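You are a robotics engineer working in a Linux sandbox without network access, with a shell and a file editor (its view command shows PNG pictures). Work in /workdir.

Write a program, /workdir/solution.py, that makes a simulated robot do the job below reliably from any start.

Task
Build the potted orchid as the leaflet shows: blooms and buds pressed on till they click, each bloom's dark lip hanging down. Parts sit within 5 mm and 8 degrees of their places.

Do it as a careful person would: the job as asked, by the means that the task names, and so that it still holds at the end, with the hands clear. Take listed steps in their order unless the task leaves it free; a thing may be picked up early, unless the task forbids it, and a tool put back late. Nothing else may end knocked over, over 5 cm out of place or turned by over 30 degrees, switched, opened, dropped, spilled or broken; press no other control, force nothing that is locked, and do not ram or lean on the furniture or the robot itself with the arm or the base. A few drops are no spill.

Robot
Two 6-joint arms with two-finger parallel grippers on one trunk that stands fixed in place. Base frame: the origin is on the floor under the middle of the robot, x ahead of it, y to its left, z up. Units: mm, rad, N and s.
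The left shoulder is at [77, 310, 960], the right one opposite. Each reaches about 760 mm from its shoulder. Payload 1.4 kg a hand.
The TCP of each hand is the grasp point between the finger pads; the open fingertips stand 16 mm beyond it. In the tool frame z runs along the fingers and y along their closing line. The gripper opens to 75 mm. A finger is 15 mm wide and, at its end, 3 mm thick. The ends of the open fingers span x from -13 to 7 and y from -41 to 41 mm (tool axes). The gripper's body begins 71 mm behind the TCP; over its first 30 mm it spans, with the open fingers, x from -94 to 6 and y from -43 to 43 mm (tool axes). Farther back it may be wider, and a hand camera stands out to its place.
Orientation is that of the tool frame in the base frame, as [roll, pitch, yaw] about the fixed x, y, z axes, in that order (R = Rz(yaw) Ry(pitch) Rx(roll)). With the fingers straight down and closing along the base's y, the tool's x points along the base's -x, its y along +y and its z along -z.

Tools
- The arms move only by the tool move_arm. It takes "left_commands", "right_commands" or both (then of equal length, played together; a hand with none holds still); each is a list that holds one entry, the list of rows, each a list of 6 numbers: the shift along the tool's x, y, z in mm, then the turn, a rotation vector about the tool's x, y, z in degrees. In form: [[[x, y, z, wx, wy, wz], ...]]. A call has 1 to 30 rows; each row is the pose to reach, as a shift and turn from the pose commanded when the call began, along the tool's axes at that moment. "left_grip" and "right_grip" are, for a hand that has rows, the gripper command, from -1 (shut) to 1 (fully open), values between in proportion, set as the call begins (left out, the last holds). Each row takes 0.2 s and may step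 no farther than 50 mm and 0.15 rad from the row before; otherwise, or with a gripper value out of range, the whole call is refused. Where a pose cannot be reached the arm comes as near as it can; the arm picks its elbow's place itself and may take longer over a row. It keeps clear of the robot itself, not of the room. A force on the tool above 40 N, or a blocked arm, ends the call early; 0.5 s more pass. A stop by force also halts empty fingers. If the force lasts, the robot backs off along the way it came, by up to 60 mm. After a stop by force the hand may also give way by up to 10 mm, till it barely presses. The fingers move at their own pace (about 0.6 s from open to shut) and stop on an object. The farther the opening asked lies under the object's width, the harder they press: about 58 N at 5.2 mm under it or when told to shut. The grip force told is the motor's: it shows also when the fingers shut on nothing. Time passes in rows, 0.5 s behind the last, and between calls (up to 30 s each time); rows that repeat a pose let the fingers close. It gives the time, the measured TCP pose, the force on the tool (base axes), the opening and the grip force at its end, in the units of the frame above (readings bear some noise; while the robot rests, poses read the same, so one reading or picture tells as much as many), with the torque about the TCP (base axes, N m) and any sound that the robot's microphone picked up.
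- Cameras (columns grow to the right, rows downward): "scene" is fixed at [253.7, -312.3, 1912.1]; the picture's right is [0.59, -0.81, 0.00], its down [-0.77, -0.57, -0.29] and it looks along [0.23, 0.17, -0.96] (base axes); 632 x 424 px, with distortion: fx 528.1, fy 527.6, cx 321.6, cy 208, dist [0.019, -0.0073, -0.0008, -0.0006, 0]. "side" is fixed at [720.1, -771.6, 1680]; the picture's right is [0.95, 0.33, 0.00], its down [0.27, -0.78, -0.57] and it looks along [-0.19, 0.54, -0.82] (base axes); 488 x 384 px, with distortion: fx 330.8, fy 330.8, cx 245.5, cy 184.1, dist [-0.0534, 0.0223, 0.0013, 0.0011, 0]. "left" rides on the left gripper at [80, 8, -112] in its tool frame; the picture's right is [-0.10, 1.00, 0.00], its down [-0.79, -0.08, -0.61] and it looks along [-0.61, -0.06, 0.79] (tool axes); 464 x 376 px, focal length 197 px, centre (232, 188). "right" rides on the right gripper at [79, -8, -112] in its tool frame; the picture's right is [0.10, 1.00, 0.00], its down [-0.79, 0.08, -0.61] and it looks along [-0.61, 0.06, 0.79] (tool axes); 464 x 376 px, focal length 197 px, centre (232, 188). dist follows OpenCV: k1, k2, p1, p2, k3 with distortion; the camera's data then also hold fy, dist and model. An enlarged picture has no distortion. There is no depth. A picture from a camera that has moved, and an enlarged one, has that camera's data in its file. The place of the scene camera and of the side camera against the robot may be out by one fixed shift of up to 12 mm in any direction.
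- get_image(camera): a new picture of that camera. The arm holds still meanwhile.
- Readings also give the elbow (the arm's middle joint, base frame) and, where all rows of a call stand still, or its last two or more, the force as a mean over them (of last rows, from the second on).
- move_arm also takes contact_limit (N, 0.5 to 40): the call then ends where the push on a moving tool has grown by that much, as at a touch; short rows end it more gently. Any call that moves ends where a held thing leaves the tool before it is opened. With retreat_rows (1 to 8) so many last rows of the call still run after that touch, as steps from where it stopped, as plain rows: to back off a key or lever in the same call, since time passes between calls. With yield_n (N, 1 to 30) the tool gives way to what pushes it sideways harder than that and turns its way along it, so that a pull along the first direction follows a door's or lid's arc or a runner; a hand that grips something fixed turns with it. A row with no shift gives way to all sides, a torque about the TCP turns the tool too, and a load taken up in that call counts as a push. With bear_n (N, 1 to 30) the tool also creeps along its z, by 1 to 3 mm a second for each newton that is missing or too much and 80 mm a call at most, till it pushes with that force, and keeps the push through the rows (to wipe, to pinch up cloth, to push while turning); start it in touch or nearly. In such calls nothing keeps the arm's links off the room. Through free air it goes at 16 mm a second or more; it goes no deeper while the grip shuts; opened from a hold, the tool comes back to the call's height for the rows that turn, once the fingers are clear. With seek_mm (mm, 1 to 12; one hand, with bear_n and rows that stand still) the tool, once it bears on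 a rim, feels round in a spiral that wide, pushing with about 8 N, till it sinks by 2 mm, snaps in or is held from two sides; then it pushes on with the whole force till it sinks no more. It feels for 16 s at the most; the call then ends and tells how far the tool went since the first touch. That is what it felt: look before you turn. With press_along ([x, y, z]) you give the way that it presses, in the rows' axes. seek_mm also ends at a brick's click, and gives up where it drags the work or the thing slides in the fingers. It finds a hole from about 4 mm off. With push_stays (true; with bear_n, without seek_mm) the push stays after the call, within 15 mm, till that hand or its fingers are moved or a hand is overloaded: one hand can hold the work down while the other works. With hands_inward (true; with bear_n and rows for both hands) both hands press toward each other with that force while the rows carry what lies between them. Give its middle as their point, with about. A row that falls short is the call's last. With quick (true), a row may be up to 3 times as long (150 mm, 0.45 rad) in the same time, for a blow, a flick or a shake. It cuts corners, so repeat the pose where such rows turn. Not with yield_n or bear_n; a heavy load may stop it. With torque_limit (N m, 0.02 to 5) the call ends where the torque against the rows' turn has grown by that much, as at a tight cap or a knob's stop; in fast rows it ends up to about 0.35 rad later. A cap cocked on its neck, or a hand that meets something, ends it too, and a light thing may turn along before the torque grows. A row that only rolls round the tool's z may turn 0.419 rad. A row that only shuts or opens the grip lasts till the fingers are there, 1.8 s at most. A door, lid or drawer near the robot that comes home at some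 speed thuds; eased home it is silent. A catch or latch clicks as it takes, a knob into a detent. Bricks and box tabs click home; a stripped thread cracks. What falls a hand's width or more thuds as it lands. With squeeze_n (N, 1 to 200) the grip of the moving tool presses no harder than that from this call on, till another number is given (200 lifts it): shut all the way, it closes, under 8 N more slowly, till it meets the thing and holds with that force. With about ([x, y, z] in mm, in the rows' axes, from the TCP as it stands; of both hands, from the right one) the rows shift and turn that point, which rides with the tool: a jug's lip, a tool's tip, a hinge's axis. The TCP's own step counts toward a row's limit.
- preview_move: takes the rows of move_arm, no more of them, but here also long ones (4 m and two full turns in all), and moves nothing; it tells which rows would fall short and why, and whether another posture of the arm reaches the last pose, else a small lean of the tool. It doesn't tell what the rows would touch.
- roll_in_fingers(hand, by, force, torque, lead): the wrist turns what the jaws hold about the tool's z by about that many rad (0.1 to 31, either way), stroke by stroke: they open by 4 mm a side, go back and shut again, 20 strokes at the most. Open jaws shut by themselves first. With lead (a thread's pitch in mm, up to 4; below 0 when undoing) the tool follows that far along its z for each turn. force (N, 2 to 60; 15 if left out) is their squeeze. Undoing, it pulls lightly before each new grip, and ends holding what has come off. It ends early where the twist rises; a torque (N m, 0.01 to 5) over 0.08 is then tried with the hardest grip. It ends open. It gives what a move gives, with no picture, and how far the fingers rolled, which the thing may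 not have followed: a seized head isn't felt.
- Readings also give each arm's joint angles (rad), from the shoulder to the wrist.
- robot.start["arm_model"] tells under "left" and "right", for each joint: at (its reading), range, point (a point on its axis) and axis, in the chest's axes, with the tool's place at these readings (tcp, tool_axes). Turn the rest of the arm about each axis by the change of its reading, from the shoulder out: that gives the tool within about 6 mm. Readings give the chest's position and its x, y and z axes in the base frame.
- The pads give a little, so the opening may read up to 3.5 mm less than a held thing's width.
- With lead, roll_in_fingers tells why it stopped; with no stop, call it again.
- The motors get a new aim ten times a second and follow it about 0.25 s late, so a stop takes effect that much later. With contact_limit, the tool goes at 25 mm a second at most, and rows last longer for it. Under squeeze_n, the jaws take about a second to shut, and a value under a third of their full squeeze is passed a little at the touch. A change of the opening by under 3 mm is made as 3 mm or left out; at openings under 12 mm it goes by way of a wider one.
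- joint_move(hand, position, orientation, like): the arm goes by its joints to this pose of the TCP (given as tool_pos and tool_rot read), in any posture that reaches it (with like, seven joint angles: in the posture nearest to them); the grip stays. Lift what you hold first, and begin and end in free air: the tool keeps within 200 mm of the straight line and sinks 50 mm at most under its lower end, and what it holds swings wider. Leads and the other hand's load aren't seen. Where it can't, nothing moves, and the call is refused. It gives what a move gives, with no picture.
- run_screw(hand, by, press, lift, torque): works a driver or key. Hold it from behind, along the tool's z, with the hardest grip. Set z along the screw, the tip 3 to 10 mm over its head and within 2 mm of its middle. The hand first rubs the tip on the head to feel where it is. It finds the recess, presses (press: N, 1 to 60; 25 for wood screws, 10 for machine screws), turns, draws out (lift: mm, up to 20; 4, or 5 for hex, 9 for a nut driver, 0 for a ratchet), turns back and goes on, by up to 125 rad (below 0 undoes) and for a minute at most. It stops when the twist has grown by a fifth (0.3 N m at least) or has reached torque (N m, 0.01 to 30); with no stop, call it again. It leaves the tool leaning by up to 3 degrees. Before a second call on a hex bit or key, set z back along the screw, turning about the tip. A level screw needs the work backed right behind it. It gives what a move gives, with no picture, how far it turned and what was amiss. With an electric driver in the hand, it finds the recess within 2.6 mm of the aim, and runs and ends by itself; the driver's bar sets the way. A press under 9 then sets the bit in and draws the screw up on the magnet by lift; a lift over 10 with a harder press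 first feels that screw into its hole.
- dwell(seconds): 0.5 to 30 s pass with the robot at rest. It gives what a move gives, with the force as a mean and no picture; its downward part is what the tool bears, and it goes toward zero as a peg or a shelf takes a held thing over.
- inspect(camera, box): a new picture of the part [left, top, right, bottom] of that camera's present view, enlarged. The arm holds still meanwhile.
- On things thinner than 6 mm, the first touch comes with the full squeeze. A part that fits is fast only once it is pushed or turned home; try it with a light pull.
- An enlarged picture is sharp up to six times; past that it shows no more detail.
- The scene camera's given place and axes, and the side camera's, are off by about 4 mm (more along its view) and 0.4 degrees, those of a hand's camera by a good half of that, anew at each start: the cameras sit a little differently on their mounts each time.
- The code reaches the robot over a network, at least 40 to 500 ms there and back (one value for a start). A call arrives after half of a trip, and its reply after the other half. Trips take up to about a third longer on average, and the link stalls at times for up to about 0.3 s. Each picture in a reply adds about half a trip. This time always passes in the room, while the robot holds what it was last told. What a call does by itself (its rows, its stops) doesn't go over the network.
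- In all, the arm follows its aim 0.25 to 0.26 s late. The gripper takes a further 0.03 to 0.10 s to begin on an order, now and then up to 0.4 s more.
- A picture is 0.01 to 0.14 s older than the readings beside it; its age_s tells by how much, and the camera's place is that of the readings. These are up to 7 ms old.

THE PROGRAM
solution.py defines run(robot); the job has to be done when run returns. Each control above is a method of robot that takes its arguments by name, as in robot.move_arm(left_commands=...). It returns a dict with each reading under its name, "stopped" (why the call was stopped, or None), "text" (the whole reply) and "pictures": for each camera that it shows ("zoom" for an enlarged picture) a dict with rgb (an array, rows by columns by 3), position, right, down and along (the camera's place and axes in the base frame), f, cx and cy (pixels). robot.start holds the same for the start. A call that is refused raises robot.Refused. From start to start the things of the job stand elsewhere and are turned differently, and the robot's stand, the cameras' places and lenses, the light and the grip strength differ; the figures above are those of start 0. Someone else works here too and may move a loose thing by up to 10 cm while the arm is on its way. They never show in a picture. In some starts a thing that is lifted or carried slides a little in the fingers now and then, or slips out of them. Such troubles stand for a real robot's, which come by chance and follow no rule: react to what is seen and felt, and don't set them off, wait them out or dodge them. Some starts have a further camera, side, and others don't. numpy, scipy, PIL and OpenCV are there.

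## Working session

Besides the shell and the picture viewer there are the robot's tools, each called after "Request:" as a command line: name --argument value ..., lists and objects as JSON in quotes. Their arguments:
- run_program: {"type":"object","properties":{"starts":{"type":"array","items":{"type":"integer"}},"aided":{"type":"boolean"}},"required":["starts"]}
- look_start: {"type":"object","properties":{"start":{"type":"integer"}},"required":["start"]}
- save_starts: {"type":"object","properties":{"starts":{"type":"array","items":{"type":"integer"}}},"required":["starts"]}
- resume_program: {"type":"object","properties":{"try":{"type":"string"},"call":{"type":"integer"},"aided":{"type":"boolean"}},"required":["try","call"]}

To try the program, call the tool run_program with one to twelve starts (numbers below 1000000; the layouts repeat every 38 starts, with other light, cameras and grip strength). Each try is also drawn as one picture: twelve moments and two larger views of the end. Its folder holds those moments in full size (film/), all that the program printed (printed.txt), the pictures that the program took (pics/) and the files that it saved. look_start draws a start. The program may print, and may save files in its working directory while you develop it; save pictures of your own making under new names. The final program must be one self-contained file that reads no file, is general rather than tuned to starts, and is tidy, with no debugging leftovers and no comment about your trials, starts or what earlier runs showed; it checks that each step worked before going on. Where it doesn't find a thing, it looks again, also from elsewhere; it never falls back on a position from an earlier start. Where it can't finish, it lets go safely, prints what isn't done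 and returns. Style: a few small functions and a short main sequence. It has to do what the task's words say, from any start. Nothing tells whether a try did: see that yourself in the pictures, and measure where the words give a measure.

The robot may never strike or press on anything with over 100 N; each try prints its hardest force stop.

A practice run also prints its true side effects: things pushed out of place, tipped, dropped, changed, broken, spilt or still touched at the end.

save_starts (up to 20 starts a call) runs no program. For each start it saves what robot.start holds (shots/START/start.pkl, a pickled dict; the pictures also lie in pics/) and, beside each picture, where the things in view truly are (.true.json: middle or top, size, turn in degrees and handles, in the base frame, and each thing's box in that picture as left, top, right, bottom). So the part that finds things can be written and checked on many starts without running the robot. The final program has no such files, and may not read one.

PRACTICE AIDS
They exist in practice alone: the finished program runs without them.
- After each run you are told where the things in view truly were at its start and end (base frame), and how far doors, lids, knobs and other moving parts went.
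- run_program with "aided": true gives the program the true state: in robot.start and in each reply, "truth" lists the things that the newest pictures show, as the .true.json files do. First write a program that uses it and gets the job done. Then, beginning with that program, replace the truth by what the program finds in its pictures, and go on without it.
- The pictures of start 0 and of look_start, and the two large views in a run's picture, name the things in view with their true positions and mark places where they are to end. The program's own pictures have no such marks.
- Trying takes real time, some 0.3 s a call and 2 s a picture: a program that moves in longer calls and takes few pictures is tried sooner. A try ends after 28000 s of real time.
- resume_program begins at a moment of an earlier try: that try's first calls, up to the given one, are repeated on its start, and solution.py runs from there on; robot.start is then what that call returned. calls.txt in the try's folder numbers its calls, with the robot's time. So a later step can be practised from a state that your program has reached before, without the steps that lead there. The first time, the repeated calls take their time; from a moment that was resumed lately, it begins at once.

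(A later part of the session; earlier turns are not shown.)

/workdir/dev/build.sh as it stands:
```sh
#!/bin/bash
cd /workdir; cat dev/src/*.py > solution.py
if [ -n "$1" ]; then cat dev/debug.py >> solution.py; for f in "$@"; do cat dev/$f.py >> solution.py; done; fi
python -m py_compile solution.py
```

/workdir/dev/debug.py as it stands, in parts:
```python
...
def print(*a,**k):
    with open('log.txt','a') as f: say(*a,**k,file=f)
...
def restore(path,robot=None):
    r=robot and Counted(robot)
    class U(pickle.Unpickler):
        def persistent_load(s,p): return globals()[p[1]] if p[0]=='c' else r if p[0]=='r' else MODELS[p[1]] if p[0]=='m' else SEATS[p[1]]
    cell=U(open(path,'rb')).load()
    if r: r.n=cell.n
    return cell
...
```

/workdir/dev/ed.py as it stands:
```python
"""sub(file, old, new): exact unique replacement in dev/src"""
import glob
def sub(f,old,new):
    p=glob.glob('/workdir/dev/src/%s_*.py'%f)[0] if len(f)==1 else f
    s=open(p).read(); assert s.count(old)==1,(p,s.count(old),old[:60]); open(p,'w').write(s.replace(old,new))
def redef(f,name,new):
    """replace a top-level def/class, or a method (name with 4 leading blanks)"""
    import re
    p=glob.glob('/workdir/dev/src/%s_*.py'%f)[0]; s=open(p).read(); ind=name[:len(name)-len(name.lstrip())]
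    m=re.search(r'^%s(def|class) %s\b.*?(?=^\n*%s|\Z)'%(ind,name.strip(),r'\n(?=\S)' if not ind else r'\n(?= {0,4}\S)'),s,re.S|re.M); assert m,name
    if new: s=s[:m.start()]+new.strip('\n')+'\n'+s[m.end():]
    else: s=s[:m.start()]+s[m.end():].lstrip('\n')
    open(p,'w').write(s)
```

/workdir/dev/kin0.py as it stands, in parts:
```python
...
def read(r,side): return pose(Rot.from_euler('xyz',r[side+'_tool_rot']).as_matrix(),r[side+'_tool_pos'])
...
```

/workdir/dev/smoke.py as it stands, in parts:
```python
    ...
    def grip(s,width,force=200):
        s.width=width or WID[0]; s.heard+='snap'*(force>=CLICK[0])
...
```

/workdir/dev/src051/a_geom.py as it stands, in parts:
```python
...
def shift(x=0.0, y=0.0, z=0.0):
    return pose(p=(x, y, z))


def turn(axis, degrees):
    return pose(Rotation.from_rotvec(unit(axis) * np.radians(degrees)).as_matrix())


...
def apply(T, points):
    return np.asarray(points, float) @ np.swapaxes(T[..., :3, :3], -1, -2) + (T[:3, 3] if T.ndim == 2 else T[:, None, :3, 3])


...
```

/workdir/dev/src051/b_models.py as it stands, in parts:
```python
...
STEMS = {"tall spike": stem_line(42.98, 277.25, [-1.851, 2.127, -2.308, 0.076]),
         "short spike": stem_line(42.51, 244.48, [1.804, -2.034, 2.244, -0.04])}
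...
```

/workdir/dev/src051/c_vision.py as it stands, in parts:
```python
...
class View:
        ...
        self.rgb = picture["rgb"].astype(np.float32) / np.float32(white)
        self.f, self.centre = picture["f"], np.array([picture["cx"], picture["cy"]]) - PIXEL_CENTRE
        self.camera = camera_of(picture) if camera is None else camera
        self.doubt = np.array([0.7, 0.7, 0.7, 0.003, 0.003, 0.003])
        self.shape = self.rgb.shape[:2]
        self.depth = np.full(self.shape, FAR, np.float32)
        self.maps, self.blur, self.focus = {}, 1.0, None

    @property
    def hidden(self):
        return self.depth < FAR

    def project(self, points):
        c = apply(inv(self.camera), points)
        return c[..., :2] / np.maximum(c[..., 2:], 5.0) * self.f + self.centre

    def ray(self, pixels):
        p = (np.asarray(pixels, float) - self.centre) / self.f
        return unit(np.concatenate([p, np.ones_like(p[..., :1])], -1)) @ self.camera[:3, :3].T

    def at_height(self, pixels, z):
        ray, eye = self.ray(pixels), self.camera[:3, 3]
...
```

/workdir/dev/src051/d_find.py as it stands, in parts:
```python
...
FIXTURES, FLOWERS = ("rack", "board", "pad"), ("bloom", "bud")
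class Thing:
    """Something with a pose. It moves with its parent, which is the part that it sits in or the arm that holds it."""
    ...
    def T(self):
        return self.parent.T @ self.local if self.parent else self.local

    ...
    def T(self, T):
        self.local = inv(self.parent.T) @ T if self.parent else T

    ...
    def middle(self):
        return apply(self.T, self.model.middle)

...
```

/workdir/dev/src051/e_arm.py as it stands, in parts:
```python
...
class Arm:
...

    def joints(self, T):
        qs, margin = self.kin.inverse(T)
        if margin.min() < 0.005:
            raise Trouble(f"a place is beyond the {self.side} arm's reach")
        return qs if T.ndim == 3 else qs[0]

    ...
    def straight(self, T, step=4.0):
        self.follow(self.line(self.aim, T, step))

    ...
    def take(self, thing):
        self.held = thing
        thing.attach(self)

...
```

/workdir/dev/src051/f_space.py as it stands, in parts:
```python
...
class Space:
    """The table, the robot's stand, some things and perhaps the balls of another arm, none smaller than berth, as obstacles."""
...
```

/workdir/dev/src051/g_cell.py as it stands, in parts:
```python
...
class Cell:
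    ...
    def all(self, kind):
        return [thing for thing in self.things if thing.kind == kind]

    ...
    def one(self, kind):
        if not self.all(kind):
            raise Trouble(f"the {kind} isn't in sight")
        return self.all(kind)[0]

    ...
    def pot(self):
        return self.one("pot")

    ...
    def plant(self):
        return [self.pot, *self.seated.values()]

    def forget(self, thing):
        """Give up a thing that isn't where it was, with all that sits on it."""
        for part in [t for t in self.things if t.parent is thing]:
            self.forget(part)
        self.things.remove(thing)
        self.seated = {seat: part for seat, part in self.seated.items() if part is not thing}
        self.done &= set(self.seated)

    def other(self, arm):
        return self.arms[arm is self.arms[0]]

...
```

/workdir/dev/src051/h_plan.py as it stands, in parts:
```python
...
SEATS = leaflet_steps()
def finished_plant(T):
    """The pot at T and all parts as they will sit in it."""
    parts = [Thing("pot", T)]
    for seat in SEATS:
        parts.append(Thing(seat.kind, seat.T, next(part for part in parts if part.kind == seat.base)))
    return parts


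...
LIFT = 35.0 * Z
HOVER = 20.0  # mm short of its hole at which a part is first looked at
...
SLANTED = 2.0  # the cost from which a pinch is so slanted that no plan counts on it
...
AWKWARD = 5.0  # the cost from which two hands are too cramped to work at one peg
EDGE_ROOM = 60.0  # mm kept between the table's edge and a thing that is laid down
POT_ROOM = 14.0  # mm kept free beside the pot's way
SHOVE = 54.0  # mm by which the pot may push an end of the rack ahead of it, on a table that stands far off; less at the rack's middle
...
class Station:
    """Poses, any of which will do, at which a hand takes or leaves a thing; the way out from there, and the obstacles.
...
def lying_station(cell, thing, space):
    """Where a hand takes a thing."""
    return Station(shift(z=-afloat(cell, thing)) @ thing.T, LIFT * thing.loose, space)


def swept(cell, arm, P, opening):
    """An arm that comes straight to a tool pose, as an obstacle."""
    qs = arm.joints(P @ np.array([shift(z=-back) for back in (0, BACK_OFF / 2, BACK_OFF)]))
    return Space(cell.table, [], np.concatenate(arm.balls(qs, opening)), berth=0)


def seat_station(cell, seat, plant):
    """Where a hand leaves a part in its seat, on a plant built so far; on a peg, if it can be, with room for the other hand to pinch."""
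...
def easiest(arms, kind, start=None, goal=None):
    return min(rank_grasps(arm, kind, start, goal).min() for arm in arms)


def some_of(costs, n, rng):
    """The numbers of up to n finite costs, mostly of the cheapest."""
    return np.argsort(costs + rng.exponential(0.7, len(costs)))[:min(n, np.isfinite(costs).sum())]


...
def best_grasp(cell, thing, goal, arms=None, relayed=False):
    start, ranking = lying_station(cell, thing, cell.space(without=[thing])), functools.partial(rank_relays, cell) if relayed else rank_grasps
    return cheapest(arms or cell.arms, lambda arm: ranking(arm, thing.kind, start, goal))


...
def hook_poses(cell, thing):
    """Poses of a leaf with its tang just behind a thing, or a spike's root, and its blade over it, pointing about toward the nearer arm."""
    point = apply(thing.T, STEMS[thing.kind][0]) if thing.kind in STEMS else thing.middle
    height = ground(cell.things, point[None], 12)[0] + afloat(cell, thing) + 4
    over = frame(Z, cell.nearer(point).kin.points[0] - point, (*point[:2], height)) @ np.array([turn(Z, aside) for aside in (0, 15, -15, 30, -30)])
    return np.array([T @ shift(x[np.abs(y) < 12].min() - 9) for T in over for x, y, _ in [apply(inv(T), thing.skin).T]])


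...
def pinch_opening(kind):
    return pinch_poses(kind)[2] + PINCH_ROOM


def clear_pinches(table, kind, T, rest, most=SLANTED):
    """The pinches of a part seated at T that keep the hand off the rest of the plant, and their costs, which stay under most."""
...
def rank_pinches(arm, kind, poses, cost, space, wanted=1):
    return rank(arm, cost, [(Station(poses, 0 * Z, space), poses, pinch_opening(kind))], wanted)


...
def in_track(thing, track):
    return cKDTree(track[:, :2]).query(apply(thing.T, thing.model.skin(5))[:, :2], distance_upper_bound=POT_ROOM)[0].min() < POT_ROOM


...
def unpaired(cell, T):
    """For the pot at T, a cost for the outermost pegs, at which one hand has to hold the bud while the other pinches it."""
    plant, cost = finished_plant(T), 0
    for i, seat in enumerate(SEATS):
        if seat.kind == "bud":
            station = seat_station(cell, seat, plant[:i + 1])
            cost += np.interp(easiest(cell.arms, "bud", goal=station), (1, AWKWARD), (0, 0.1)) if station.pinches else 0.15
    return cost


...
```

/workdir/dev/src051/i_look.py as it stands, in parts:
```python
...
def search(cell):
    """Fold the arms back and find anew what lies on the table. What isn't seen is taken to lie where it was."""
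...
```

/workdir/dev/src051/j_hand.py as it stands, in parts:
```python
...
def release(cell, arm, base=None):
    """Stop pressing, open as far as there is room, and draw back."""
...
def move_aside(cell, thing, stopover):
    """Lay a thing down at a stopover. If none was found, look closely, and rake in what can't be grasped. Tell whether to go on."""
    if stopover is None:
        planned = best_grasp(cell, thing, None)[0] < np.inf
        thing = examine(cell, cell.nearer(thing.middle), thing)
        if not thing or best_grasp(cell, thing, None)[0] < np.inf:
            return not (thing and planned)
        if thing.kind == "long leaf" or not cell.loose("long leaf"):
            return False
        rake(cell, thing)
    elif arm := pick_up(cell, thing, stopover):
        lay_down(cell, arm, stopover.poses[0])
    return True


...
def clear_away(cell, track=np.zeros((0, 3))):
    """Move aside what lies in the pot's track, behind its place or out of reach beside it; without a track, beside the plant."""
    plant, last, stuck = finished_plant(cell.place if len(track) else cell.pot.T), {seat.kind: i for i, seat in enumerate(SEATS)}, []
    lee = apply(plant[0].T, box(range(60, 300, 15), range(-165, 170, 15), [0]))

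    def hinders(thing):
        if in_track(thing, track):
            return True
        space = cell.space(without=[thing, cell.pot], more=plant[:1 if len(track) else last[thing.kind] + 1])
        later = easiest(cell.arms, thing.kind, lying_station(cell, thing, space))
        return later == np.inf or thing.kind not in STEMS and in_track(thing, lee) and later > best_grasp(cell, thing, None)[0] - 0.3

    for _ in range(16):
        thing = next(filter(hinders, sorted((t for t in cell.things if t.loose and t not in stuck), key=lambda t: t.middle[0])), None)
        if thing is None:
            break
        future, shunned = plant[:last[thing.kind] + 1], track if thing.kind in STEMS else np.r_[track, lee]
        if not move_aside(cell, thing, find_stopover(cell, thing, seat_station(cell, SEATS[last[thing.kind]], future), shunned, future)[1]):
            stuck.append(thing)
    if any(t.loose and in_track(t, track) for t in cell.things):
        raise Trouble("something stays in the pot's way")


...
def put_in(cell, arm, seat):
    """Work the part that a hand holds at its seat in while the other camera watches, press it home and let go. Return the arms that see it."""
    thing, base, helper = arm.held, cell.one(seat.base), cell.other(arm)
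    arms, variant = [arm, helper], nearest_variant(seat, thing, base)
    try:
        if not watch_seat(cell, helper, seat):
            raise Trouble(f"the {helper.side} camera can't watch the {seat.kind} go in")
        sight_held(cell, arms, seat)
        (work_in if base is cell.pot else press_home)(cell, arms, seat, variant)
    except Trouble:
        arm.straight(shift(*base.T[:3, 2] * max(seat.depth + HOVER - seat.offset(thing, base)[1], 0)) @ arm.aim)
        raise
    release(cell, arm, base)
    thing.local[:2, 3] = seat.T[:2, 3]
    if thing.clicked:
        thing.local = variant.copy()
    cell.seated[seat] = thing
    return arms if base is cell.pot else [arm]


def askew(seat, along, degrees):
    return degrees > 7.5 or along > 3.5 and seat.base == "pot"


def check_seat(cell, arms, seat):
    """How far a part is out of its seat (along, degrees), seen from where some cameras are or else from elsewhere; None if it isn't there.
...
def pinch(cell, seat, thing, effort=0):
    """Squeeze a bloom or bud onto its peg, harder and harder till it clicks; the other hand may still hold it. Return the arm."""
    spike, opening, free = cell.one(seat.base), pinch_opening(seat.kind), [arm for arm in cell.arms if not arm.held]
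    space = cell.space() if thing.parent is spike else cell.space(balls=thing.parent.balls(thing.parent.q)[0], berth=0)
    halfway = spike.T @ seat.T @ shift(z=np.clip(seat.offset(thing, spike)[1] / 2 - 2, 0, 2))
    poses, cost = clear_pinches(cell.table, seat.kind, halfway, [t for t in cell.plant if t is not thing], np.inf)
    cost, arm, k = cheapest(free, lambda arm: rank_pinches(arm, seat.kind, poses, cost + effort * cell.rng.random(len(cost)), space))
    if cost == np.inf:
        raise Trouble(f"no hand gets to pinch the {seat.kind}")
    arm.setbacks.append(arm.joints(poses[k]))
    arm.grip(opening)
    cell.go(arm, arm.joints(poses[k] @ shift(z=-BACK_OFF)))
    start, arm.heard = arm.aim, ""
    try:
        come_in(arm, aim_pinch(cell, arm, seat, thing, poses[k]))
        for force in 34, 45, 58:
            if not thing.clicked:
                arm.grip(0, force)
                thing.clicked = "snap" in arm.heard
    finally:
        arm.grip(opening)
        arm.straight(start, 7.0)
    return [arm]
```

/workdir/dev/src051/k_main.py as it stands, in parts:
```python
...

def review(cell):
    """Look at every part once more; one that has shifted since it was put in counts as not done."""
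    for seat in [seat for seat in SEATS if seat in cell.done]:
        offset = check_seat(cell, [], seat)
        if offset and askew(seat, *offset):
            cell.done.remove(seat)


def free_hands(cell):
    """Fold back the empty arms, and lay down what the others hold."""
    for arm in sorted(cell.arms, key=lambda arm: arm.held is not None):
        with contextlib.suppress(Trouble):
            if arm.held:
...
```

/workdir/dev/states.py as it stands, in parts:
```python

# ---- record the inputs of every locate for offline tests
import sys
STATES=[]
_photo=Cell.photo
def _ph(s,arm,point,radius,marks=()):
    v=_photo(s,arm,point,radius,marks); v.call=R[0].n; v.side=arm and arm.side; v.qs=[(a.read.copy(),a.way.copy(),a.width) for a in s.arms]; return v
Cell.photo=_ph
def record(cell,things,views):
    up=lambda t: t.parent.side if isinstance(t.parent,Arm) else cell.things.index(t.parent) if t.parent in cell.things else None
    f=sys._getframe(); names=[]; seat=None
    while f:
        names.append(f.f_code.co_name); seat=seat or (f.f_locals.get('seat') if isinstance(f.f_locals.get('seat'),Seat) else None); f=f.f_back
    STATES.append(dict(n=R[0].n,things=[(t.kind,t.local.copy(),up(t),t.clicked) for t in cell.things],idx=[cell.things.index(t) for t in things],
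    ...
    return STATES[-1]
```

```bash
cd /workdir; sed -n 617,693p runs/051_start56/log.txt | grep -v "cpu 0\." | cut -c1-170
```

```text
  [736|1734] locate True pot 0.85 [-0.2  0.3 -0.3  0.   0.  -0.1] short spike 0.78 [-0.4 -0.4  0.5 -1.4  0.1 -0.4]
  [736|1734]    offset 0.3 0.4 0.8deg [-0.1  0.4  0.3 -0.8  0.2 -0.2]
CHECKPOINT c_build_step13 call 736 t 1735 pics 264 cpu 248 real 2404
[736|1734] build_step #13 bloom
 [736|1734] examine right bloom@[ 338 -262  758] T[ 341. -264.  768.]
  [741|1757] locate True bloom 0.97 [ 4.4 -3.4  3.3 -1.4 -0.3 -0.1]
 [741|1757] grasp right bloom@[ 334 -265  761] 4033
  [745|1765] approach right  miss [-0.3  0.6  0. ] 0.3deg F [-0.8, -1.4, 2.9]
  [746|1768] enter right  miss [-0.   0.5 -0.5] 0.3deg F [-0.2, -1.4, 2.8]
  [748|1771] shut right 20 N width 42.4
  [748|1771] take right bloom tcp in thing [ 1.   2.6 18.7] z [-0.11 -0.3  -0.95] y [-0.94  0.34  0.  ] tilt 20
 [748|1771] lift right
 [749|1774] check_hold right
  [750|1774] locate True bloom 0.95 [-0.1  0.  -0.7  0.3  0.2 -0.2]
 [753|1797] put_in right #13 bloom
  [753|1797] watch left 0.1 False
   [755|1807] -> True cpu 1.1
  [757|1807] locate True short spike 0.92 [-1.1 -0.4 -0.9  0.3 -0.8  0.1] bloom 0.86 [-0.1 -0.  -0.2 -0.4  0.3  0. ]
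  [757|1807]    offset 2.2 27.6 1.4deg [ 2.2  0.  27.6 -0.8  1.1  0.3]
  [760|1815] approach right  miss [-0.2  0.   0.9] 0.1deg F [-5.2, -3.4, 2.4]
  [762|1815] locate True short spike 0.93 [-0.4  0.2 -0.9  0.1 -0.1 -0.1] bloom 0.84 [-0.   0.1 -0.2  0.4  0.   0. ]
  [762|1815]    offset 1.4 10.9 0.3deg [ 0.7  1.2 10.9  0.2  0.2 -0. ]
  [763|1821] wiggle right (0,) miss [-0.3 -0.2 -0.1] 0.2deg F [-5.1, -2.9, 0.7]
  [765|1821] locate True short spike 0.92 [ 0.1  0.2 -1.  -0.1 -0.  -0.1] bloom 0.85 [ 0.1 -0.   0.1 -0.  -0.2 -0. ]
  [765|1821]    offset 0.8 5.5 0.4deg [ 0.8  0.1  5.5 -0.  -0.4  0.2]
  [766|1826] wiggle right (0,) miss [-0.7  0.5 -0.1] 0.2deg F [-5.8, -1.8, 1.1]
  [768|1826] locate True short spike 0.93 [-0.4 -0.2 -0.9 -0.2  0.8  0.1] bloom 0.91 [ 0.1 -0.  -0.2 -0.3 -0.3 -0.1]
  [768|1826]    offset 0.6 1.9 1.2deg [ 0.6 -0.   1.9 -0.2 -1.2 -0.1]
  [768|1826] pinch #13 bloom bloom@[ 421 -111  890] 0
   [768|1826]    offset 0.6 1.9 1.2deg [ 0.6 -0.   1.9 -0.2 -1.2 -0.1]
   [768|1826] TROUBLE no hand gets to pinch the bloom
  [770|1826] locate True short spike 0.91 [-0.1  0.1 -0.3 -0.   0.1  0. ] bloom 0.89 [ 0.   0.  -0.2 -0.   0.  -0. ]
  [770|1826]    offset 0.6 2.0 1.3deg [ 0.6  0.   2.  -0.2 -1.3 -0.1]
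  [770|1826] ease_off [right,left] #13 bloom T[443. -73. 780.]
   [770|1826]    offset 0.6 2.0 1.3deg [ 0.6  0.   2.  -0.2 -1.3 -0.1]
   [773|1831] locate True short spike 0.83 [ 0.2  0.3  0.7  0.3 -1.2 -0.2] bloom 0.82 [ 0.   0.   0.   0.  -0.1  0.1]
   [773|1831]    offset 0.6 2.0 0.7deg [ 0.6 -0.1  2.  -0.5 -0.4  0. ]
   [776|1834] locate True short spike 0.87 [ 0.2 -0.   0.1  0.1 -0.1 -0. ] bloom 0.83 [-0.   0.  -0.   0.2  0.2 -0. ]
   [776|1834]    offset 0.9 3.4 0.6deg [ 0.9  0.2  3.4 -0.6 -0.1  0.1]
  [776|1834] pinch #13 bloom bloom@[ 417 -111  890] 1
   [776|1834]    offset 0.9 3.4 0.6deg [ 0.9  0.2  3.4 -0.6 -0.1  0.1]
   [776|1834] TROUBLE no hand gets to pinch the bloom
  [778|1834] locate True short spike 0.90 [-0.1  0.1 -0.3  0.  -0.1 -0. ] bloom 0.86 [ 0.  -0.   0.  -0.2 -0.   0. ]
  [778|1834]    offset 1.0 3.7 0.8deg [ 1.   0.1  3.7 -0.8 -0.   0.1]
  [778|1834] ease_off [right,left] #13 bloom T[443. -73. 780.]
   [778|1834]    offset 1.0 3.7 0.8deg [ 1.   0.1  3.7 -0.8 -0.   0.1]
  [779|1839] pinch #13 bloom bloom@[ 419 -109  892] 2
   [779|1839]    offset 2.0 1.9 0.6deg [-1.6  1.3  1.9 -0.3  0.4  0.1]
   [779|1839] TROUBLE no hand gets to pinch the bloom
  [781|1839] locate True short spike 0.87 [-0.2  0.5  0.   0.1  1.7  0.8] bloom 0.82 [-0.  -0.   0.  -0.   0.1 -0. ]
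  [781|1839]    offset 0.7 2.6 1.5deg [ 0.5  0.4  2.6 -0.6 -1.2 -0.8]
  [781|1839] ease_off [right,left] #13 bloom T[443. -73. 780.]
   [781|1839]    offset 0.7 2.6 1.5deg [ 0.5  0.4  2.6 -0.6 -1.2 -0.8]
   [784|1843] locate True short spike 0.84 [ 0.4 -0.5  0.5  0.  -0.9 -0.7] bloom 0.84 [ 0.   0.  -0.   0.  -0.2 -0. ]
   [784|1843]    offset 0.8 2.8 1.0deg [ 0.8  0.   2.8 -0.7 -0.7 -0.2]
  [784|1843] pinch #13 bloom bloom@[ 417 -111  890] 3
   [784|1843]    offset 0.8 2.8 1.0deg [ 0.8  0.   2.8 -0.7 -0.7 -0.2]
   [784|1843] TROUBLE no hand gets to pinch the bloom
  [786|1843] locate True short spike 0.88 [-0.2  0.1 -0.6 -0.  -0.6 -0.1] bloom 0.85 [-0.  -0.1  0.1 -0.1  0.1 -0. ]
  [786|1843]    offset 0.9 3.4 0.8deg [ 0.9 -0.2  3.4 -0.8 -0.  -0.1]
  [786|1843] ease_off [right,left] #13 bloom T[443. -73. 780.]
   [786|1843]    offset 0.9 3.4 0.8deg [ 0.9 -0.2  3.4 -0.8 -0.  -0.1]
  [788|1849] release right short spike@[ 419 -150  883]
 [791|1854] check_seat [right] #13 bloom
  [792|1854] locate False short spike 0.88 [ 0.3  0.1  0.9  0.1 -0.2  0.1] bloom 0.01 [-0.   0.1  1.3  0.1 -0.2  0.1]
  [792|1854] watch right 0.1 False
  [794|1862] locate False short spike 0.57 [ 1.5  0.9  1.1 -0.3  1.2  0.6] bloom 0.00 [ 0.5  1.3 -0.4 -0.3  1.2  0.6]
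  [794|1862] watch left 0.1 False
   [795|1867] -> True cpu 1.1
  [796|1867] locate False short spike 0.89 [-1.3 -0.9  0.5  0.1  0.4 -0.5] bloom 0.05 [-0.4 -1.3  0.5  0.1  0.4 -0.5]
  [796|1867] watch right 0.1 True
   [798|1879] -> True cpu 1.0
  [799|1879] locate False short spike 0.94 [ 2.9 -2.2 -0.5 -0.4 -0.1  0.3] bloom 0.25 [ 2.2 -1.9 -1.2 -0.4 -0.1  0.3]
  [799|1879] ->  cpu 4.8
 [799|1879] TROUBLE the bloom isn't in its seat
```

```bash
cd /workdir; export OMP_NUM_THREADS=1 OPENBLAS_NUM_THREADS=1; for r in runs/04[6-9]_* runs/05*; do awk -v r=$r '/ pinch #/{s=$3" "$4" "$5$6$7$8} /TROUBLE no hand gets to pinch/{if(!(substr(s,1,3) in seen)){seen[substr(s,1,3)]=1; print r, s}}' $r/log.txt; done; cat > dev/f71.py <<'E'
exec(open('/workdir/dev/common.py').read())
for name in sys.argv[1:]:
    cell = restore(name); i=int(name[-6:-4]); seat=SEATS[i]
    base=cell.one(seat.base)
    print(name, 'pot', cell.pot.T[:3,3].round(), round(np.degrees(np.arctan2(cell.pot.T[1,0],cell.pot.T[0,0])),1), 'place', cell.place[:3,3].round(), round(np.degrees(np.arctan2(cell.place[1,0],cell.place[0,0])),1),'peg axis',base.T[:3,2])
    space=Space(cell.table,cell.plant)
    for most in SLANTED,np.inf:
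        poses, cost = clear_pinches(cell.table, seat.kind, base.T @ seat.T, cell.plant, most)
        print(' pinches',most,len(poses),[(a.side,int(np.isfinite(c).sum()),c.min().round(2)) for a in cell.arms for c in [rank_pinches(a, seat.kind, poses, cost, space, 100)]])
    for _ in range(3):
        st=seat_station(cell,seat,cell.plant)
        print(' paired',bool(st.pinches),[(a.side,easiest([a],seat.kind,goal=st).round(2)) for a in cell.arms])
E
python dev/f71.py runs/051_start56/c_build_step13.pkl; grep -n "build_step #1[3-8]" runs/051_start106/log.txt | head -4;  sed -n 1018,1051p runs/051_start45/log.txt | cut -c1-170
```

```text
runs/047_start28 #13 bloom bloom@[518-132892]
runs/047_start64 #11 bud bud@[559124986]0
runs/047_start64 #13 bloom bloom@[499-124892]
runs/047_start65 #13 bloom bloom@[472-90891]0
runs/047_start65 #16 bloom bloom@[466-130983]
runs/048_start29 #9 bloom bloom@[50742967]0
runs/048_start31 #13 bloom bloom@[476-159893]
runs/049_start36 #13 bloom bloom@[472-86893]0
runs/050_start68 #15 bloom bloom@[551-129929]
runs/050_start68 #18 bud bud@[562-214963]
runs/051_start106 #15 bloom bloom@[527-140928]
runs/051_start106 #18 bud bud@[528-224963]
runs/051_start45 #18 bud bud@[475-304965]
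runs/051_start53 #13 bloom bloom@[521-97892]0
runs/051_start56 #13 bloom bloom@[421-111890]
runs/051_start56/c_build_step13.pkl pot [446. -61. 740.] -15.7 place [450. -65. 740.] -10.0 peg axis [-0.96  0.27  0.01]
 pinches 2.0 11 [('left', 0, np.float64(inf)), ('right', 4, np.float64(0.0))]
 pinches inf 29 [('left', 0, np.float64(inf)), ('right', 10, np.float64(0.0))]
 paired False [('left', np.float64(0.1)), ('right', np.float64(0.21))]
 paired False [('left', np.float64(0.1)), ('right', np.float64(0.21))]
 paired False [('left', np.float64(0.1)), ('right', np.float64(0.21))]
497:[694|1445] build_step #13 bloom
539:[742|1553] build_step #14 bloom
581:[789|1658] build_step #15 bloom
687:[903|1839] build_step #15 bloom
   [1252|2968] shut right 45 N width 5.9
   [1254|2970] shut right 58 N width 5.5
   [1256|2976] -> [right] cpu 1.3
  [1258|2976] locate True short spike 0.82 [-1.4 -2.4  0.1  0.1  2.  -0.5] bud 0.77 [-2.3 -0.1  2.2  0.   3.1  0.1]
  [1258|2976]    offset 0.3 2.0 7.8deg [   0.1    0.3    2.    11.     0.7 -160. ]
  [1258|2976] ease_off [left,right] #18 bud T[ 504. -147.  786.]
   [1258|2976]    offset 0.3 2.0 7.8deg [   0.1    0.3    2.    11.     0.7 -160. ]
   [1261|2979] locate True short spike 0.67 [-0.3 -0.3 -0.1 -0.1 -1.4 -0. ] bud 0.73 [ 0.  -0.3 -1.3 -1.3  1.2  0.2]
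   [1261|2979]    offset 2.7 2.4 7.3deg [   0.6    2.7    2.4    9.8    3.2 -159.8]
   [1264|2983] locate True short spike 0.59 [-0.3 -0.3  0.1  0.1 -0.4  0. ] bud 0.70 [ 0.2 -0.1 -0.8 -0.7  0.6  0.1]
   [1264|2983]    offset 3.1 2.3 7.5deg [   0.7    3.     2.3    9.8    4.1 -159.7]
   [1267|2986] locate True short spike 0.52 [-0.  -0.1  0.3  0.1 -0.8 -0. ] bud 0.68 [ 0.  -0.  -0.6 -0.9  0.   0. ]
   [1267|2986]    offset 3.5 2.0 7.2deg [   0.6    3.4    2.     8.6    5.5 -159.5]
   [1270|2990] locate False short spike 0.38 [ 0. -0.  0.  0. -0.  0.] bud 0.68 [-0.3  0.4  0.2  1.2  0.6 -0.1]
   [1270|2990] watch right 0.1 True
    [1272|3002] -> True cpu 0.4
   [1274|3002] locate True short spike 0.72 [-0.6 -1.6 -1.  -0.3 -0.9  0.5] bud 0.74 [ 0.3 -0.4 -0.1 -0.2  0.2 -0.2]
   [1274|3002]    offset 4.7 6.1 7.0deg [   2.8    3.8    6.1    8.5    5.  -160.3]
   [1274|3002]    offset 4.7 6.1 7.0deg [   2.8    3.8    6.1    8.5    5.  -160.3]
  [1277|3009] release left short spike@[ 505 -229  890]
  [1279] TXT heard: thud
 [1280|3015] check_seat [left] #18 bud
  [1281|3015] locate False short spike 0.88 [1.4 1.9 0.  0.1 1.  0.1] bud 0.23 [-1.6 -1.4 -2.7 -0.4 -0.9 -0. ]
  [1281|3015] watch left 0.1 False
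   [1283|3030] -> True cpu 2.7
  [1284|3030] locate False short spike 0.90 [-0.9 -0.6 -1.1 -0.3 -0.3 -0.1] bud 0.00 [ 1.   0.4 -1.1  0.4  0.2 -0.1]
  [1284|3030] watch right 0.1 False
   [1285|3035] -> True cpu 0.4
  [1286|3035] locate False short spike 0.71 [ 1.  -6.9 -1.6  0.8  0.5 -0.2] bud 0.37 [ 0.9  7.8 -0.5 -0.9 -0.2 -0.2]
  [1286|3035] watch left 0.1 True
   [1287|3041] -> True cpu 1.0
  [1288|3041] locate False short spike 0.78 [ 1.8  3.4  0.1 -0.1  0.   1. ] bud 0.40 [-0.7 -6.5 -0.4  0.1 -0.1  1. ]
  [1288|3041] ->  cpu 4.8
 [1288|3041] TROUBLE the bud isn't in its seat
```

```bash
cd /workdir; export OMP_NUM_THREADS=1 OPENBLAS_NUM_THREADS=1; cat > dev/f72.py <<'E'
exec(open('/workdir/dev/common.py').read())
for name in sys.argv[1:]:
    cell = restore(name); i=int(name[-6:-4]); seat=SEATS[i]
    base=cell.one(seat.base); plant=cell.plant
    print(name, 'pot', cell.pot.T[:3,3].round(), round(np.degrees(np.arctan2(cell.pot.T[1,0],cell.pot.T[0,0])),1), 'place', cell.place[:3,3].round(), round(np.degrees(np.arctan2(cell.place[1,0],cell.place[0,0])),1),'peg axis',base.T[:3,2])
    space=Space(cell.table,cell.plant); short=seat.slack/2
    for most in SLANTED,np.inf:
        poses, cost = clear_pinches(cell.table, seat.kind, base.T @ seat.T, cell.plant, most); pinches={}; info=[]
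        for arm in cell.arms:
            costs = rank_pinches(arm, seat.kind, poses, cost, space, 100); info.append(int(np.isfinite(costs).sum()))
            pinches[cell.other(arm)] = [(costs[k], swept(cell, arm, poses[k], pinch_opening(seat.kind))) for k in some_of(costs / 2, 20, cell.rng)]
            if most>5 and np.isfinite(costs).any(): k=costs.argmin(); print('    ',arm.side,'z',poses[k][:3,2],'x',poses[k][:3,0])
        st = Station(base.T @ shift(z=short) @ seat.variants, base.T[:3, 2] * (seat.depth - short + HOVER), space, True, pinches)
        print('  ',most,len(poses),info,[(a.side,float(easiest([a],seat.kind,goal=st).round(2))) for a in cell.arms])
E
python dev/f72.py runs/051_start5[36]/c_build_step13.pkl runs/049_start36/c_build_step13.pkl runs/048_start31/c_build_step13.pkl runs/051_start106/c_build_step15.pkl runs/051_start4[78]/c_build_step13.pkl; sed -n 985,1018p runs/051_start45/log.txt | cut -c1-170
```

```text
runs/051_start53/c_build_step13.pkl pot [540. -44. 740.] -7.3 place [540. -45. 740.] -5.0 peg axis [-0.99  0.13 -0.01]
   2.0 14 [0, 4] [('left', 2.54), ('right', inf)]
     right z [ 0.04  0.26 -0.97] x [-0.12 -0.96 -0.26]
   inf 35 [0, 6] [('left', 2.06), ('right', inf)]
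runs/051_start56/c_build_step13.pkl pot [446. -61. 740.] -15.7 place [450. -65. 740.] -10.0 peg axis [-0.96  0.27  0.01]
   2.0 11 [0, 4] [('left', inf), ('right', inf)]
     right z [ 0.06  0.26 -0.96] x [-0.26 -0.93 -0.26]
   inf 29 [0, 10] [('left', 3.31), ('right', inf)]
runs/049_start36/c_build_step13.pkl pot [492. -34. 738.] -6.7 place [492. -35. 740.] -5.0 peg axis [-0.99  0.11  0.01]
   2.0 12 [0, 4] [('left', 4.1), ('right', inf)]
     right z [ 0.02  0.26 -0.97] x [-0.11 -0.96 -0.26]
   inf 32 [0, 5] [('left', 4.1), ('right', inf)]
runs/048_start31/c_build_step13.pkl pot [ 501. -106.  742.] -11.9 place [ 494. -105.  740.] -10.0 peg axis [-0.98  0.19 -0.  ]
   2.0 14 [0, 4] [('left', 1.86), ('right', inf)]
     right z [ 0.05  0.26 -0.97] x [-0.18 -0.95 -0.26]
   inf 36 [0, 6] [('left', 1.75), ('right', inf)]
runs/051_start106/c_build_step15.pkl pot [540. -48. 738.] -0.4 place [540. -45. 740.] 0.0 peg axis [-1.    0.02  0.03]
   2.0 164 [12, 6] [('left', 0.79), ('right', 0.71)]
     left z [-0.02 -0.99 -0.16] x [-0.03  0.16 -0.99]
     right z [-0.    0.81 -0.58] x [-0.03 -0.58 -0.81]
   inf 396 [15, 7] [('left', 0.79), ('right', 0.71)]
runs/051_start47/c_build_step13.pkl pot [ 483. -158.  742.] -17.7 place [ 490. -165.  740.] -20.0 peg axis [-0.95  0.31 -0.  ]
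   2.0 12 [0, 7] [('left', 0.89), ('right', inf)]
     right z [ 0.08  0.25 -0.97] x [-0.3  -0.92 -0.26]
   inf 30 [0, 16] [('left', 0.89), ('right', inf)]
runs/051_start48/c_build_step13.pkl pot [445. -28. 739.] -8.8 place [450. -35. 740.] -5.0 peg axis [-0.99  0.16 -0.  ]
   2.0 12 [0, 6] [('left', 4.67), ('right', inf)]
     right z [ 0.04  0.27 -0.96] x [-0.15 -0.95 -0.27]
   inf 32 [0, 14] [('left', 3.07), ('right', inf)]
   [1200|2872] approach right  miss [-0.6  0.6 -1.2] 0.6deg F [-1.0, -1.4, 3.1]
   [1203|2877] enter right  miss [-4.6 -5.   9.1] 0.9deg F [1.5, -5.5, 15.2]
   [1205|2881] shut right 34 N width 0.0
   [1207|2883] shut right 45 N width 0.0
   [1209|2885] shut right 58 N width 0.0
   [1211|2889] -> [right] cpu 1.0
  [1213|2889] locate True short spike 0.90 [ 0.6 -0.1 -1.  -0.3 -0.7 -0.2] bud 0.73 [-2.1 -0.3  0.1 -1.   5.1 -0.1]
  [1213|2889]    offset 0.3 1.3 7.6deg [   0.2   -0.2    1.3   10.2    3.6 -160.2]
  [1213|2889] ease_off [left,right] #18 bud T[ 504. -147.  786.]
   [1213|2889]    offset 0.3 1.3 7.6deg [   0.2   -0.2    1.3   10.2    3.6 -160.2]
   [1216|2893] locate True short spike 0.78 [ 0.   0.1  0.2  0.3 -0.4  0.2] bud 0.76 [-0.6  0.1  0.2  0.1  1.4 -0.2]
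   [1216|2893]    offset 5.6 3.4 7.8deg [  -1.1    5.5    3.4   10.2    4.2 -160.1]
   [1216|2893]    offset 5.6 3.4 7.8deg [  -1.1    5.5    3.4   10.2    4.2 -160.1]
  [1216|2893] pinch #18 bud bud@[ 469 -303  974] 2
   [1216|2893]    offset 5.6 3.4 7.8deg [  -1.1    5.5    3.4   10.2    4.2 -160.1]
   [1219|2902] locate True short spike 0.78 [ 1.7 -4.3 -5.5  0.9 -0.7  0.9] bud 0.49 [ 2.6  6.9 -1.6 -1.5  1.5  2.4]
   [1221|2908] approach right  miss [-0.9 -1.  -0.7] 0.2deg F [7.2, -6.6, 1.3]
   [1224|2913] enter right  miss [-2.5 -1.5  6.6] 1.7deg F [0.9, -9.6, 6.4]
   [1226|2920] shut right 34 N width 17.0
   [1229|2923] shut right 45 N width 14.8
   [1233|2928] shut right 58 N width 12.9
   [1235|2933] -> [right] cpu 1.1
  [1237|2933] locate True short spike 0.57 [-0.8  5.1 -3.1  1.4  0.1  0.5] bud 0.67 [ 2.9  0.2 -2.9  0.3 -4.9  0. ]
  [1237|2933]    offset 0.5 3.6 2.2deg [   0.5    0.     3.6    3.1    0.4 -160.5]
  [1237|2933] ease_off [left,right] #18 bud T[ 504. -147.  786.]
   [1237|2933]    offset 0.5 3.6 2.2deg [   0.5    0.     3.6    3.1    0.4 -160.5]
   [1237|2933]    offset 0.5 3.6 2.2deg [   0.5    0.     3.6    3.1    0.4 -160.5]
  [1238|2937] pinch #18 bud bud@[ 472 -304  971] 3
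   [1238|2937]    offset 4.9 -1.7 2.4deg [  -0.1   -4.9   -1.7    3.4    0.2 -160.8]
   [1241|2946] locate True short spike 0.54 [-0.2  0.  -0.  -0.1  0.7  0.2] bud 0.43 [ 0.4 -0.6 -0.2 -0.4 -1.2  0.2]
   [1243|2952] approach right  miss [-0.1 -0.2  0.6] 0.2deg F [8.2, -5.4, 1.3]
   [1246|2957] enter right  miss [-0.8 -1.7  3.3] 1.1deg F [5.1, -8.7, 5.6]
   [1248|2964] shut right 34 N width 22.2
   [1252|2968] shut right 45 N width 5.9
```

```bash
cd /workdir; export OMP_NUM_THREADS=1 OPENBLAS_NUM_THREADS=1; cat > dev/e80.py <<'E'
import sys; sys.path.insert(0,'/workdir/dev')
from ed import *
sub('j','''    """Move aside what lies in the pot's track, behind its place or out of reach beside it; without a track, beside the plant."""''',
 '''    """Move aside what lies in the pot's track, behind its place, barely in reach or cramped by the pot; without a track, by the plant."""''')
sub('j','''        space = cell.space(without=[thing, cell.pot], more=plant[:1 if len(track) else last[thing.kind] + 1])
        later = easiest(cell.arms, thing.kind, lying_station(cell, thing, space))
        return later == np.inf or thing.kind not in STEMS and in_track(thing, lee) and later > best_grasp(cell, thing, None)[0] - 0.3
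''','''        built = plant[:1 if len(track) else last[thing.kind] + 1]
        later = easiest(cell.arms, thing.kind, lying_station(cell, thing, cell.space(without=[thing, cell.pot], more=built)))
        bearable = -0.3 if thing.kind not in STEMS and in_track(thing, lee) else 1.5
        return later >= best_grasp(cell, thing, None)[0] + bearable or barely_reached(cell, thing, built)
''')
sub('h','''def some_of(costs, n, rng):''','''def barely_reached(cell, thing, plant):
    """Whether a nudge could put a loose thing where no hand gets at it, with a plant standing."""
    space = Space(cell.table, [t for t in cell.things if t.kind in ("pad", "board")] + plant)
    poses = np.array([shift(*turn(Z, heading)[:3, 0] * NUDGE) for heading in range(0, 360, 90)]) @ lying_station(cell, thing, space).poses
    return any(all(easiest([arm], thing.kind, Station(T, LIFT, space)) == np.inf for arm in cell.arms) for T in poses)


def some_of(costs, n, rng):''')
sub('h','''POT_ROOM = 14.0''','''NUDGE = 12.0  # mm by which a missed grasp may shift a thing
POT_ROOM = 14.0''')
redef('h','seat_station','''def partner_pinches(cell, kind, T, plant, space, most):
    """For each arm, some ways in which the other one can pinch a part seated at T: their costs, under most, and the room they take."""
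    (poses, cost), pinches = clear_pinches(cell.table, kind, T, plant, most), {}
    for arm in cell.arms:
        costs = rank_pinches(arm, kind, poses, cost, space, 100)
        pinches[cell.other(arm)] = [(costs[k], swept(cell, arm, poses[k], pinch_opening(kind))) for k in some_of(costs / 2, 20, cell.rng)]
    return pinches


def seat_station(cell, seat, plant, limits=(SLANTED, np.inf)):
    """Where a hand leaves a part in its seat, on a plant built so far; on a peg, if it can be, with room for the other hand to pinch."""
    base, short, space = next(part for part in plant if part.kind == seat.base), seat.slack / 2, Space(cell.table, plant)
    poses, away = base.T @ shift(z=short) @ seat.variants, base.T[:3, 2] * (seat.depth - short + HOVER)
    for most in limits if seat.base != "pot" else ():
        station = Station(poses, away, space, True, partner_pinches(cell, seat.kind, base.T @ seat.T, plant, space, most))
        if easiest(cell.arms, seat.kind, goal=station) < AWKWARD:
            return station
    return Station(poses, away, space, True)
''')
sub('h','''            station = seat_station(cell, seat, plant[:i + 1])''','''            station = seat_station(cell, seat, plant[:i + 1], [SLANTED])''')
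sub('j','''        for force in 34, 45, 58:
            if not thing.clicked:
                arm.grip(0, force)
                thing.clicked = "snap" in arm.heard
    finally:
        arm.grip(opening)
        arm.straight(start, 7.0)
    return [arm]''','''        for force in 34, 45, 58:
            if not arm.snapped:
                arm.grip(0, force)
    finally:
        thing.clicked = arm.snapped
        arm.grip(opening)
        arm.straight(start, 7.0)
        thing.clicked = arm.snapped
    return [arm]''')
sub('e','''    def joints(self, T):''','''    @property
    def snapped(self):
        """Whether a part was heard to snap on, and not to pop off again."""
        return self.heard.rfind("snap") > self.heard.rfind("pop")

    def joints(self, T):''')
sub('j','''    release(cell, arm, base)
    thing.local[:2, 3] = seat.T[:2, 3]
''','''    arm.heard = ""
    release(cell, arm, base)
    thing.local[:2, 3], thing.clicked = seat.T[:2, 3], thing.clicked and "pop" not in arm.heard
''')
redef('k','review','''def review(cell):
    """Look at every part once more; one that has shifted or come off since it was put in counts as not done."""
    count = len(cell.seated)
    for seat in [seat for seat in SEATS if seat in cell.done]:
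        offset = check_seat(cell, [], seat)
        if offset is None and seat.kind in FLOWERS:
            cell.forget(cell.seated[seat])
        elif offset and askew(seat, *offset):
            cell.done.remove(seat)
    if len(cell.seated) < count:
        search(cell)
''')
E
python dev/e80.py; grep -n "seat_station\|def pinch\|hinders" dev/hook.py dev/states.py | head; grep -n "clicked" dev/src/*.py | cut -c1-160; for r in runs/04[6-9]_* runs/05*; do echo -n "$(awk '/^\[.*review/{f=1} f&&/ ->  cpu/{n++} END{print n+0}' $r/log.txt)/$(grep -A1 ' ->  cpu' $r/log.txt | grep -c CHECKP) "; done; dev/build.sh states hook; (time python dev/smoke.py) 2>&1 | tail -8
```

```text
dev/src/d_find.py:26:        self.kind, self.model, self.local, self.parent, self.clicked = kind, MODELS[kind], local, parent, False
dev/src/j_hand.py:412:        if thing.clicked:
dev/src/j_hand.py:447:    thing.local[:2, 3], thing.clicked = seat.T[:2, 3], thing.clicked and "pop" not in arm.heard
dev/src/j_hand.py:448:    if thing.clicked:
dev/src/j_hand.py:461:    One that has clicked but looks askew is looked at from a second place.
dev/src/j_hand.py:469:                if doubted or not (thing.clicked and askew(seat, along, degrees)):
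dev/src/j_hand.py:518:        thing.clicked = arm.snapped
dev/src/j_hand.py:521:        thing.clicked = arm.snapped
dev/src/k_main.py:16:        if offset is None and not thing.clicked:
dev/src/k_main.py:21:        elif seat.base != "pot" and not thing.clicked and (effort < 2 or offset[0] > 1.2):
0/0 0/0 0/0 0/0 0/0 0/0 0/0 0/0 0/0 0/0 0/0 0/0 0/0 0/0 0/0 0/0 0/0 0/0 0/0 0/0 0/0 0/0 0/0 0/0 1/2 0/0 0/0 0/0 unused local watch obstacles
unused local choose_variant base
unused local choose_variant space
undefined set() unused {'run', 'leaf_model', 'spike_model'}

real	0m0.499s
user	0m0.476s
sys	0m0.020s
```

```bash
cd /workdir; export OMP_NUM_THREADS=1 OPENBLAS_NUM_THREADS=1; cat > dev/f73.py <<'E'
exec(open('/workdir/dev/common.py').read())
for name in sys.argv[1:]:
    cell = restore(name); t0=time.time()
    plant, last = finished_plant(cell.pot.T), {seat.kind: i for i, seat in enumerate(SEATS)}
    out=[]
    for t in cell.things:
        if t.loose:
            built=plant[:last[t.kind] + 1]
            later=easiest(cell.arms, t.kind, lying_station(cell, t, cell.space(without=[t, cell.pot], more=built))); now=best_grasp(cell, t, None)[0]
            b=barely_reached(cell,t,built)
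            if b or later>=now+1.5: out.append('%s %s now %.1f later %.1f %s'%(t.kind,t.middle.round(),now,later,b))
    print(name, '%.0fs'%(time.time()-t0), out)
E
(python dev/f73.py runs/051_start{106,39,42,45,47,48}/c_clear_away.pkl &  python dev/f73.py runs/051_start{53,56}/c_clear_away.pkl runs/050_start*/c_clear_away.pkl; wait)
```

```text
runs/051_start106/c_clear_away.pkl 34s ['tall spike [730. 364. 759.] now 1.9 later 1.9 True']
runs/051_start39/c_clear_away.pkl 17s []
runs/051_start42/c_clear_away.pkl 16s ['bloom [ 461. -169.  758.] now 0.0 later 7.0 True']
runs/051_start45/c_clear_away.pkl 22s []
runs/051_start47/c_clear_away.pkl 20s []
runs/051_start48/c_clear_away.pkl 18s []
runs/051_start53/c_clear_away.pkl 39s []
runs/051_start56/c_clear_away.pkl 21s []
runs/050_start37/c_clear_away.pkl 19s ['long leaf [495.  15. 758.] now 0.9 later 2.6 False']
runs/050_start68/c_clear_away.pkl 17s ['tall spike [762. 359. 759.] now inf later inf True']
runs/050_start73/c_clear_away.pkl 16s []
runs/050_start74/c_clear_away.pkl 15s []
```

```bash
cd /workdir; export OMP_NUM_THREADS=1 OPENBLAS_NUM_THREADS=1; cat > dev/e81.py <<'E'
import sys; sys.path.insert(0,'/workdir/dev')
from ed import *
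sub('j','''    plant, last, stuck = finished_plant''','''    plant, last, staying = finished_plant''')
sub('j','''        thing = next(filter(hinders, sorted((t for t in cell.things if t.loose and t not in stuck), key=lambda t: t.middle[0])), None)
''','''        things = sorted((t for t in cell.things if t.loose and t not in staying), key=lambda t: t.middle[0])
        staying += itertools.takewhile(lambda t: not hinders(t), things)
        thing = next((t for t in things if t not in staying), None)
''')
sub('j','''            stuck.append(thing)
    if any(t.loose''','''            staying.append(thing)
    if any(t.loose''')
E
python dev/e81.py; dev/build.sh states hook; (time python dev/smoke.py 1) 2>&1 | tail -12; rm -rf dev/src052; cp -r dev/src dev/src052; grep -n "LIMIT" dev/hook.py | head -3
```

```text
unused local choose_variant base
unused local choose_variant space
undefined set() unused {'run', 'spike_model', 'leaf_model'}
1 True
5 True
6 True
11 True
12 True

real	1m2.047s
user	1m1.220s
sys	0m0.452s
69:    say('done',len(CELL[0].done),'troubles',LIMIT['seen'],'calls',R[0].n,'t',R[0].last['t'],'pics',R[0].pics,'cpu',round(time.process_time()),'real',round(time.time()-T00))
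72:LIMIT=dict(troubles=30,real=7500,seen=0)
75:    LIMIT['seen']+=1
```

```bash
cd /workdir; export OMP_NUM_THREADS=1 OPENBLAS_NUM_THREADS=1; cat > dev/f74.py <<'E'
exec(open('/workdir/dev/common.py').read())
def move_aside(cell,thing,stop):
    print('move',thing.kind,thing.middle.round(),None if stop is None else stop.poses[0][:3,3].round())
    if stop is not None: thing.T=stop.poses[0]
    return stop is not None
cell=restore(sys.argv[1]); t0=time.time(); clear_away(cell); print(time.time()-t0)
E
(python dev/f74.py runs/051_start42/c_clear_away.pkl & python dev/f74.py runs/051_start106/c_clear_away.pkl; wait); sed -i 's/real=7500/real=6600/' dev/hook.py; dev/build.sh states hook; for r in runs/051_*; do tail -1 $r/printed.txt; done
```

```text
move tall spike [730. 364. 759.] None
37.11963200569153
move bloom [ 461. -169.  758.] [539. 182. 740.]
54.26472997665405
done 11 troubles 17 calls 1312 t 2627.3 pics 597 cpu 490 real 3408
done 19 troubles 3 calls 1335 t 3005.3 pics 438 cpu 499 real 4077
done 18 troubles 18 calls 1545 t 3437.2 pics 646 cpu 743 real 4580
done 19 troubles 5 calls 1533 t 3700.1 pics 532 cpu 586 real 4982
done 19 troubles 1 calls 1233 t 2855.5 pics 399 cpu 461 real 3834
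done 19 troubles 2 calls 1559 t 3205.4 pics 569 cpu 452 real 4333
done 19 troubles 3 calls 1309 t 3066.8 pics 443 cpu 502 real 4132
done 19 troubles 2 calls 1237 t 3054.0 pics 445 cpu 478 real 4091
```

```bash
cd /workdir; export OMP_NUM_THREADS=1 OPENBLAS_NUM_THREADS=1; cat > dev/e82.py <<'E'
import sys; sys.path.insert(0,'/workdir/dev')
from ed import *
sub('j','''        if not thing or best_grasp(cell, thing, None)[0] < np.inf:
''','''        if not thing or best_grasp(cell, thing, None)[0] < np.inf and not (planned and barely_reached(cell, thing, [])):
''')
sub('j',"and rake in what can't be grasped.","and rake in what is hard to get at.")
E
python dev/e82.py; cat > dev/f75.py <<'E'
exec(open('/workdir/dev/common.py').read())
cell=restore('runs/051_start106/c_clear_away.pkl'); t=cell.all('tall spike')[0]
print('root',apply(t.T,STEMS[t.kind][0]),'tip',apply(t.T,STEMS[t.kind][-1]))
hooks=hook_poses(cell,t); st=Station(hooks, 50 * hooks[0, :3, 0], cell.space())
print(hooks[0][:3,3],hooks[0][:3,0],easiest(cell.arms,'long leaf',goal=st))
for d in 20,40,60:
    t2=Thing(t.kind,shift(*d*hooks[0,:3,0])@t.T); print(d,barely_reached(cell,t2,[]))
E
python dev/f75.py; dev/build.sh states hook; python dev/smoke.py | tail -2;  rm -rf dev/src052; cp -r dev/src dev/src052
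```

```text
root [712.77 248.14 754.03] tip [756.17 483.47 754.07]
[740.7  245.93 755.  ] [-1.    0.08  0.  ] 2.652156804317243
20 False
40 False
60 False
unused local choose_variant space
undefined set() unused {'spike_model', 'leaf_model', 'run'}
```

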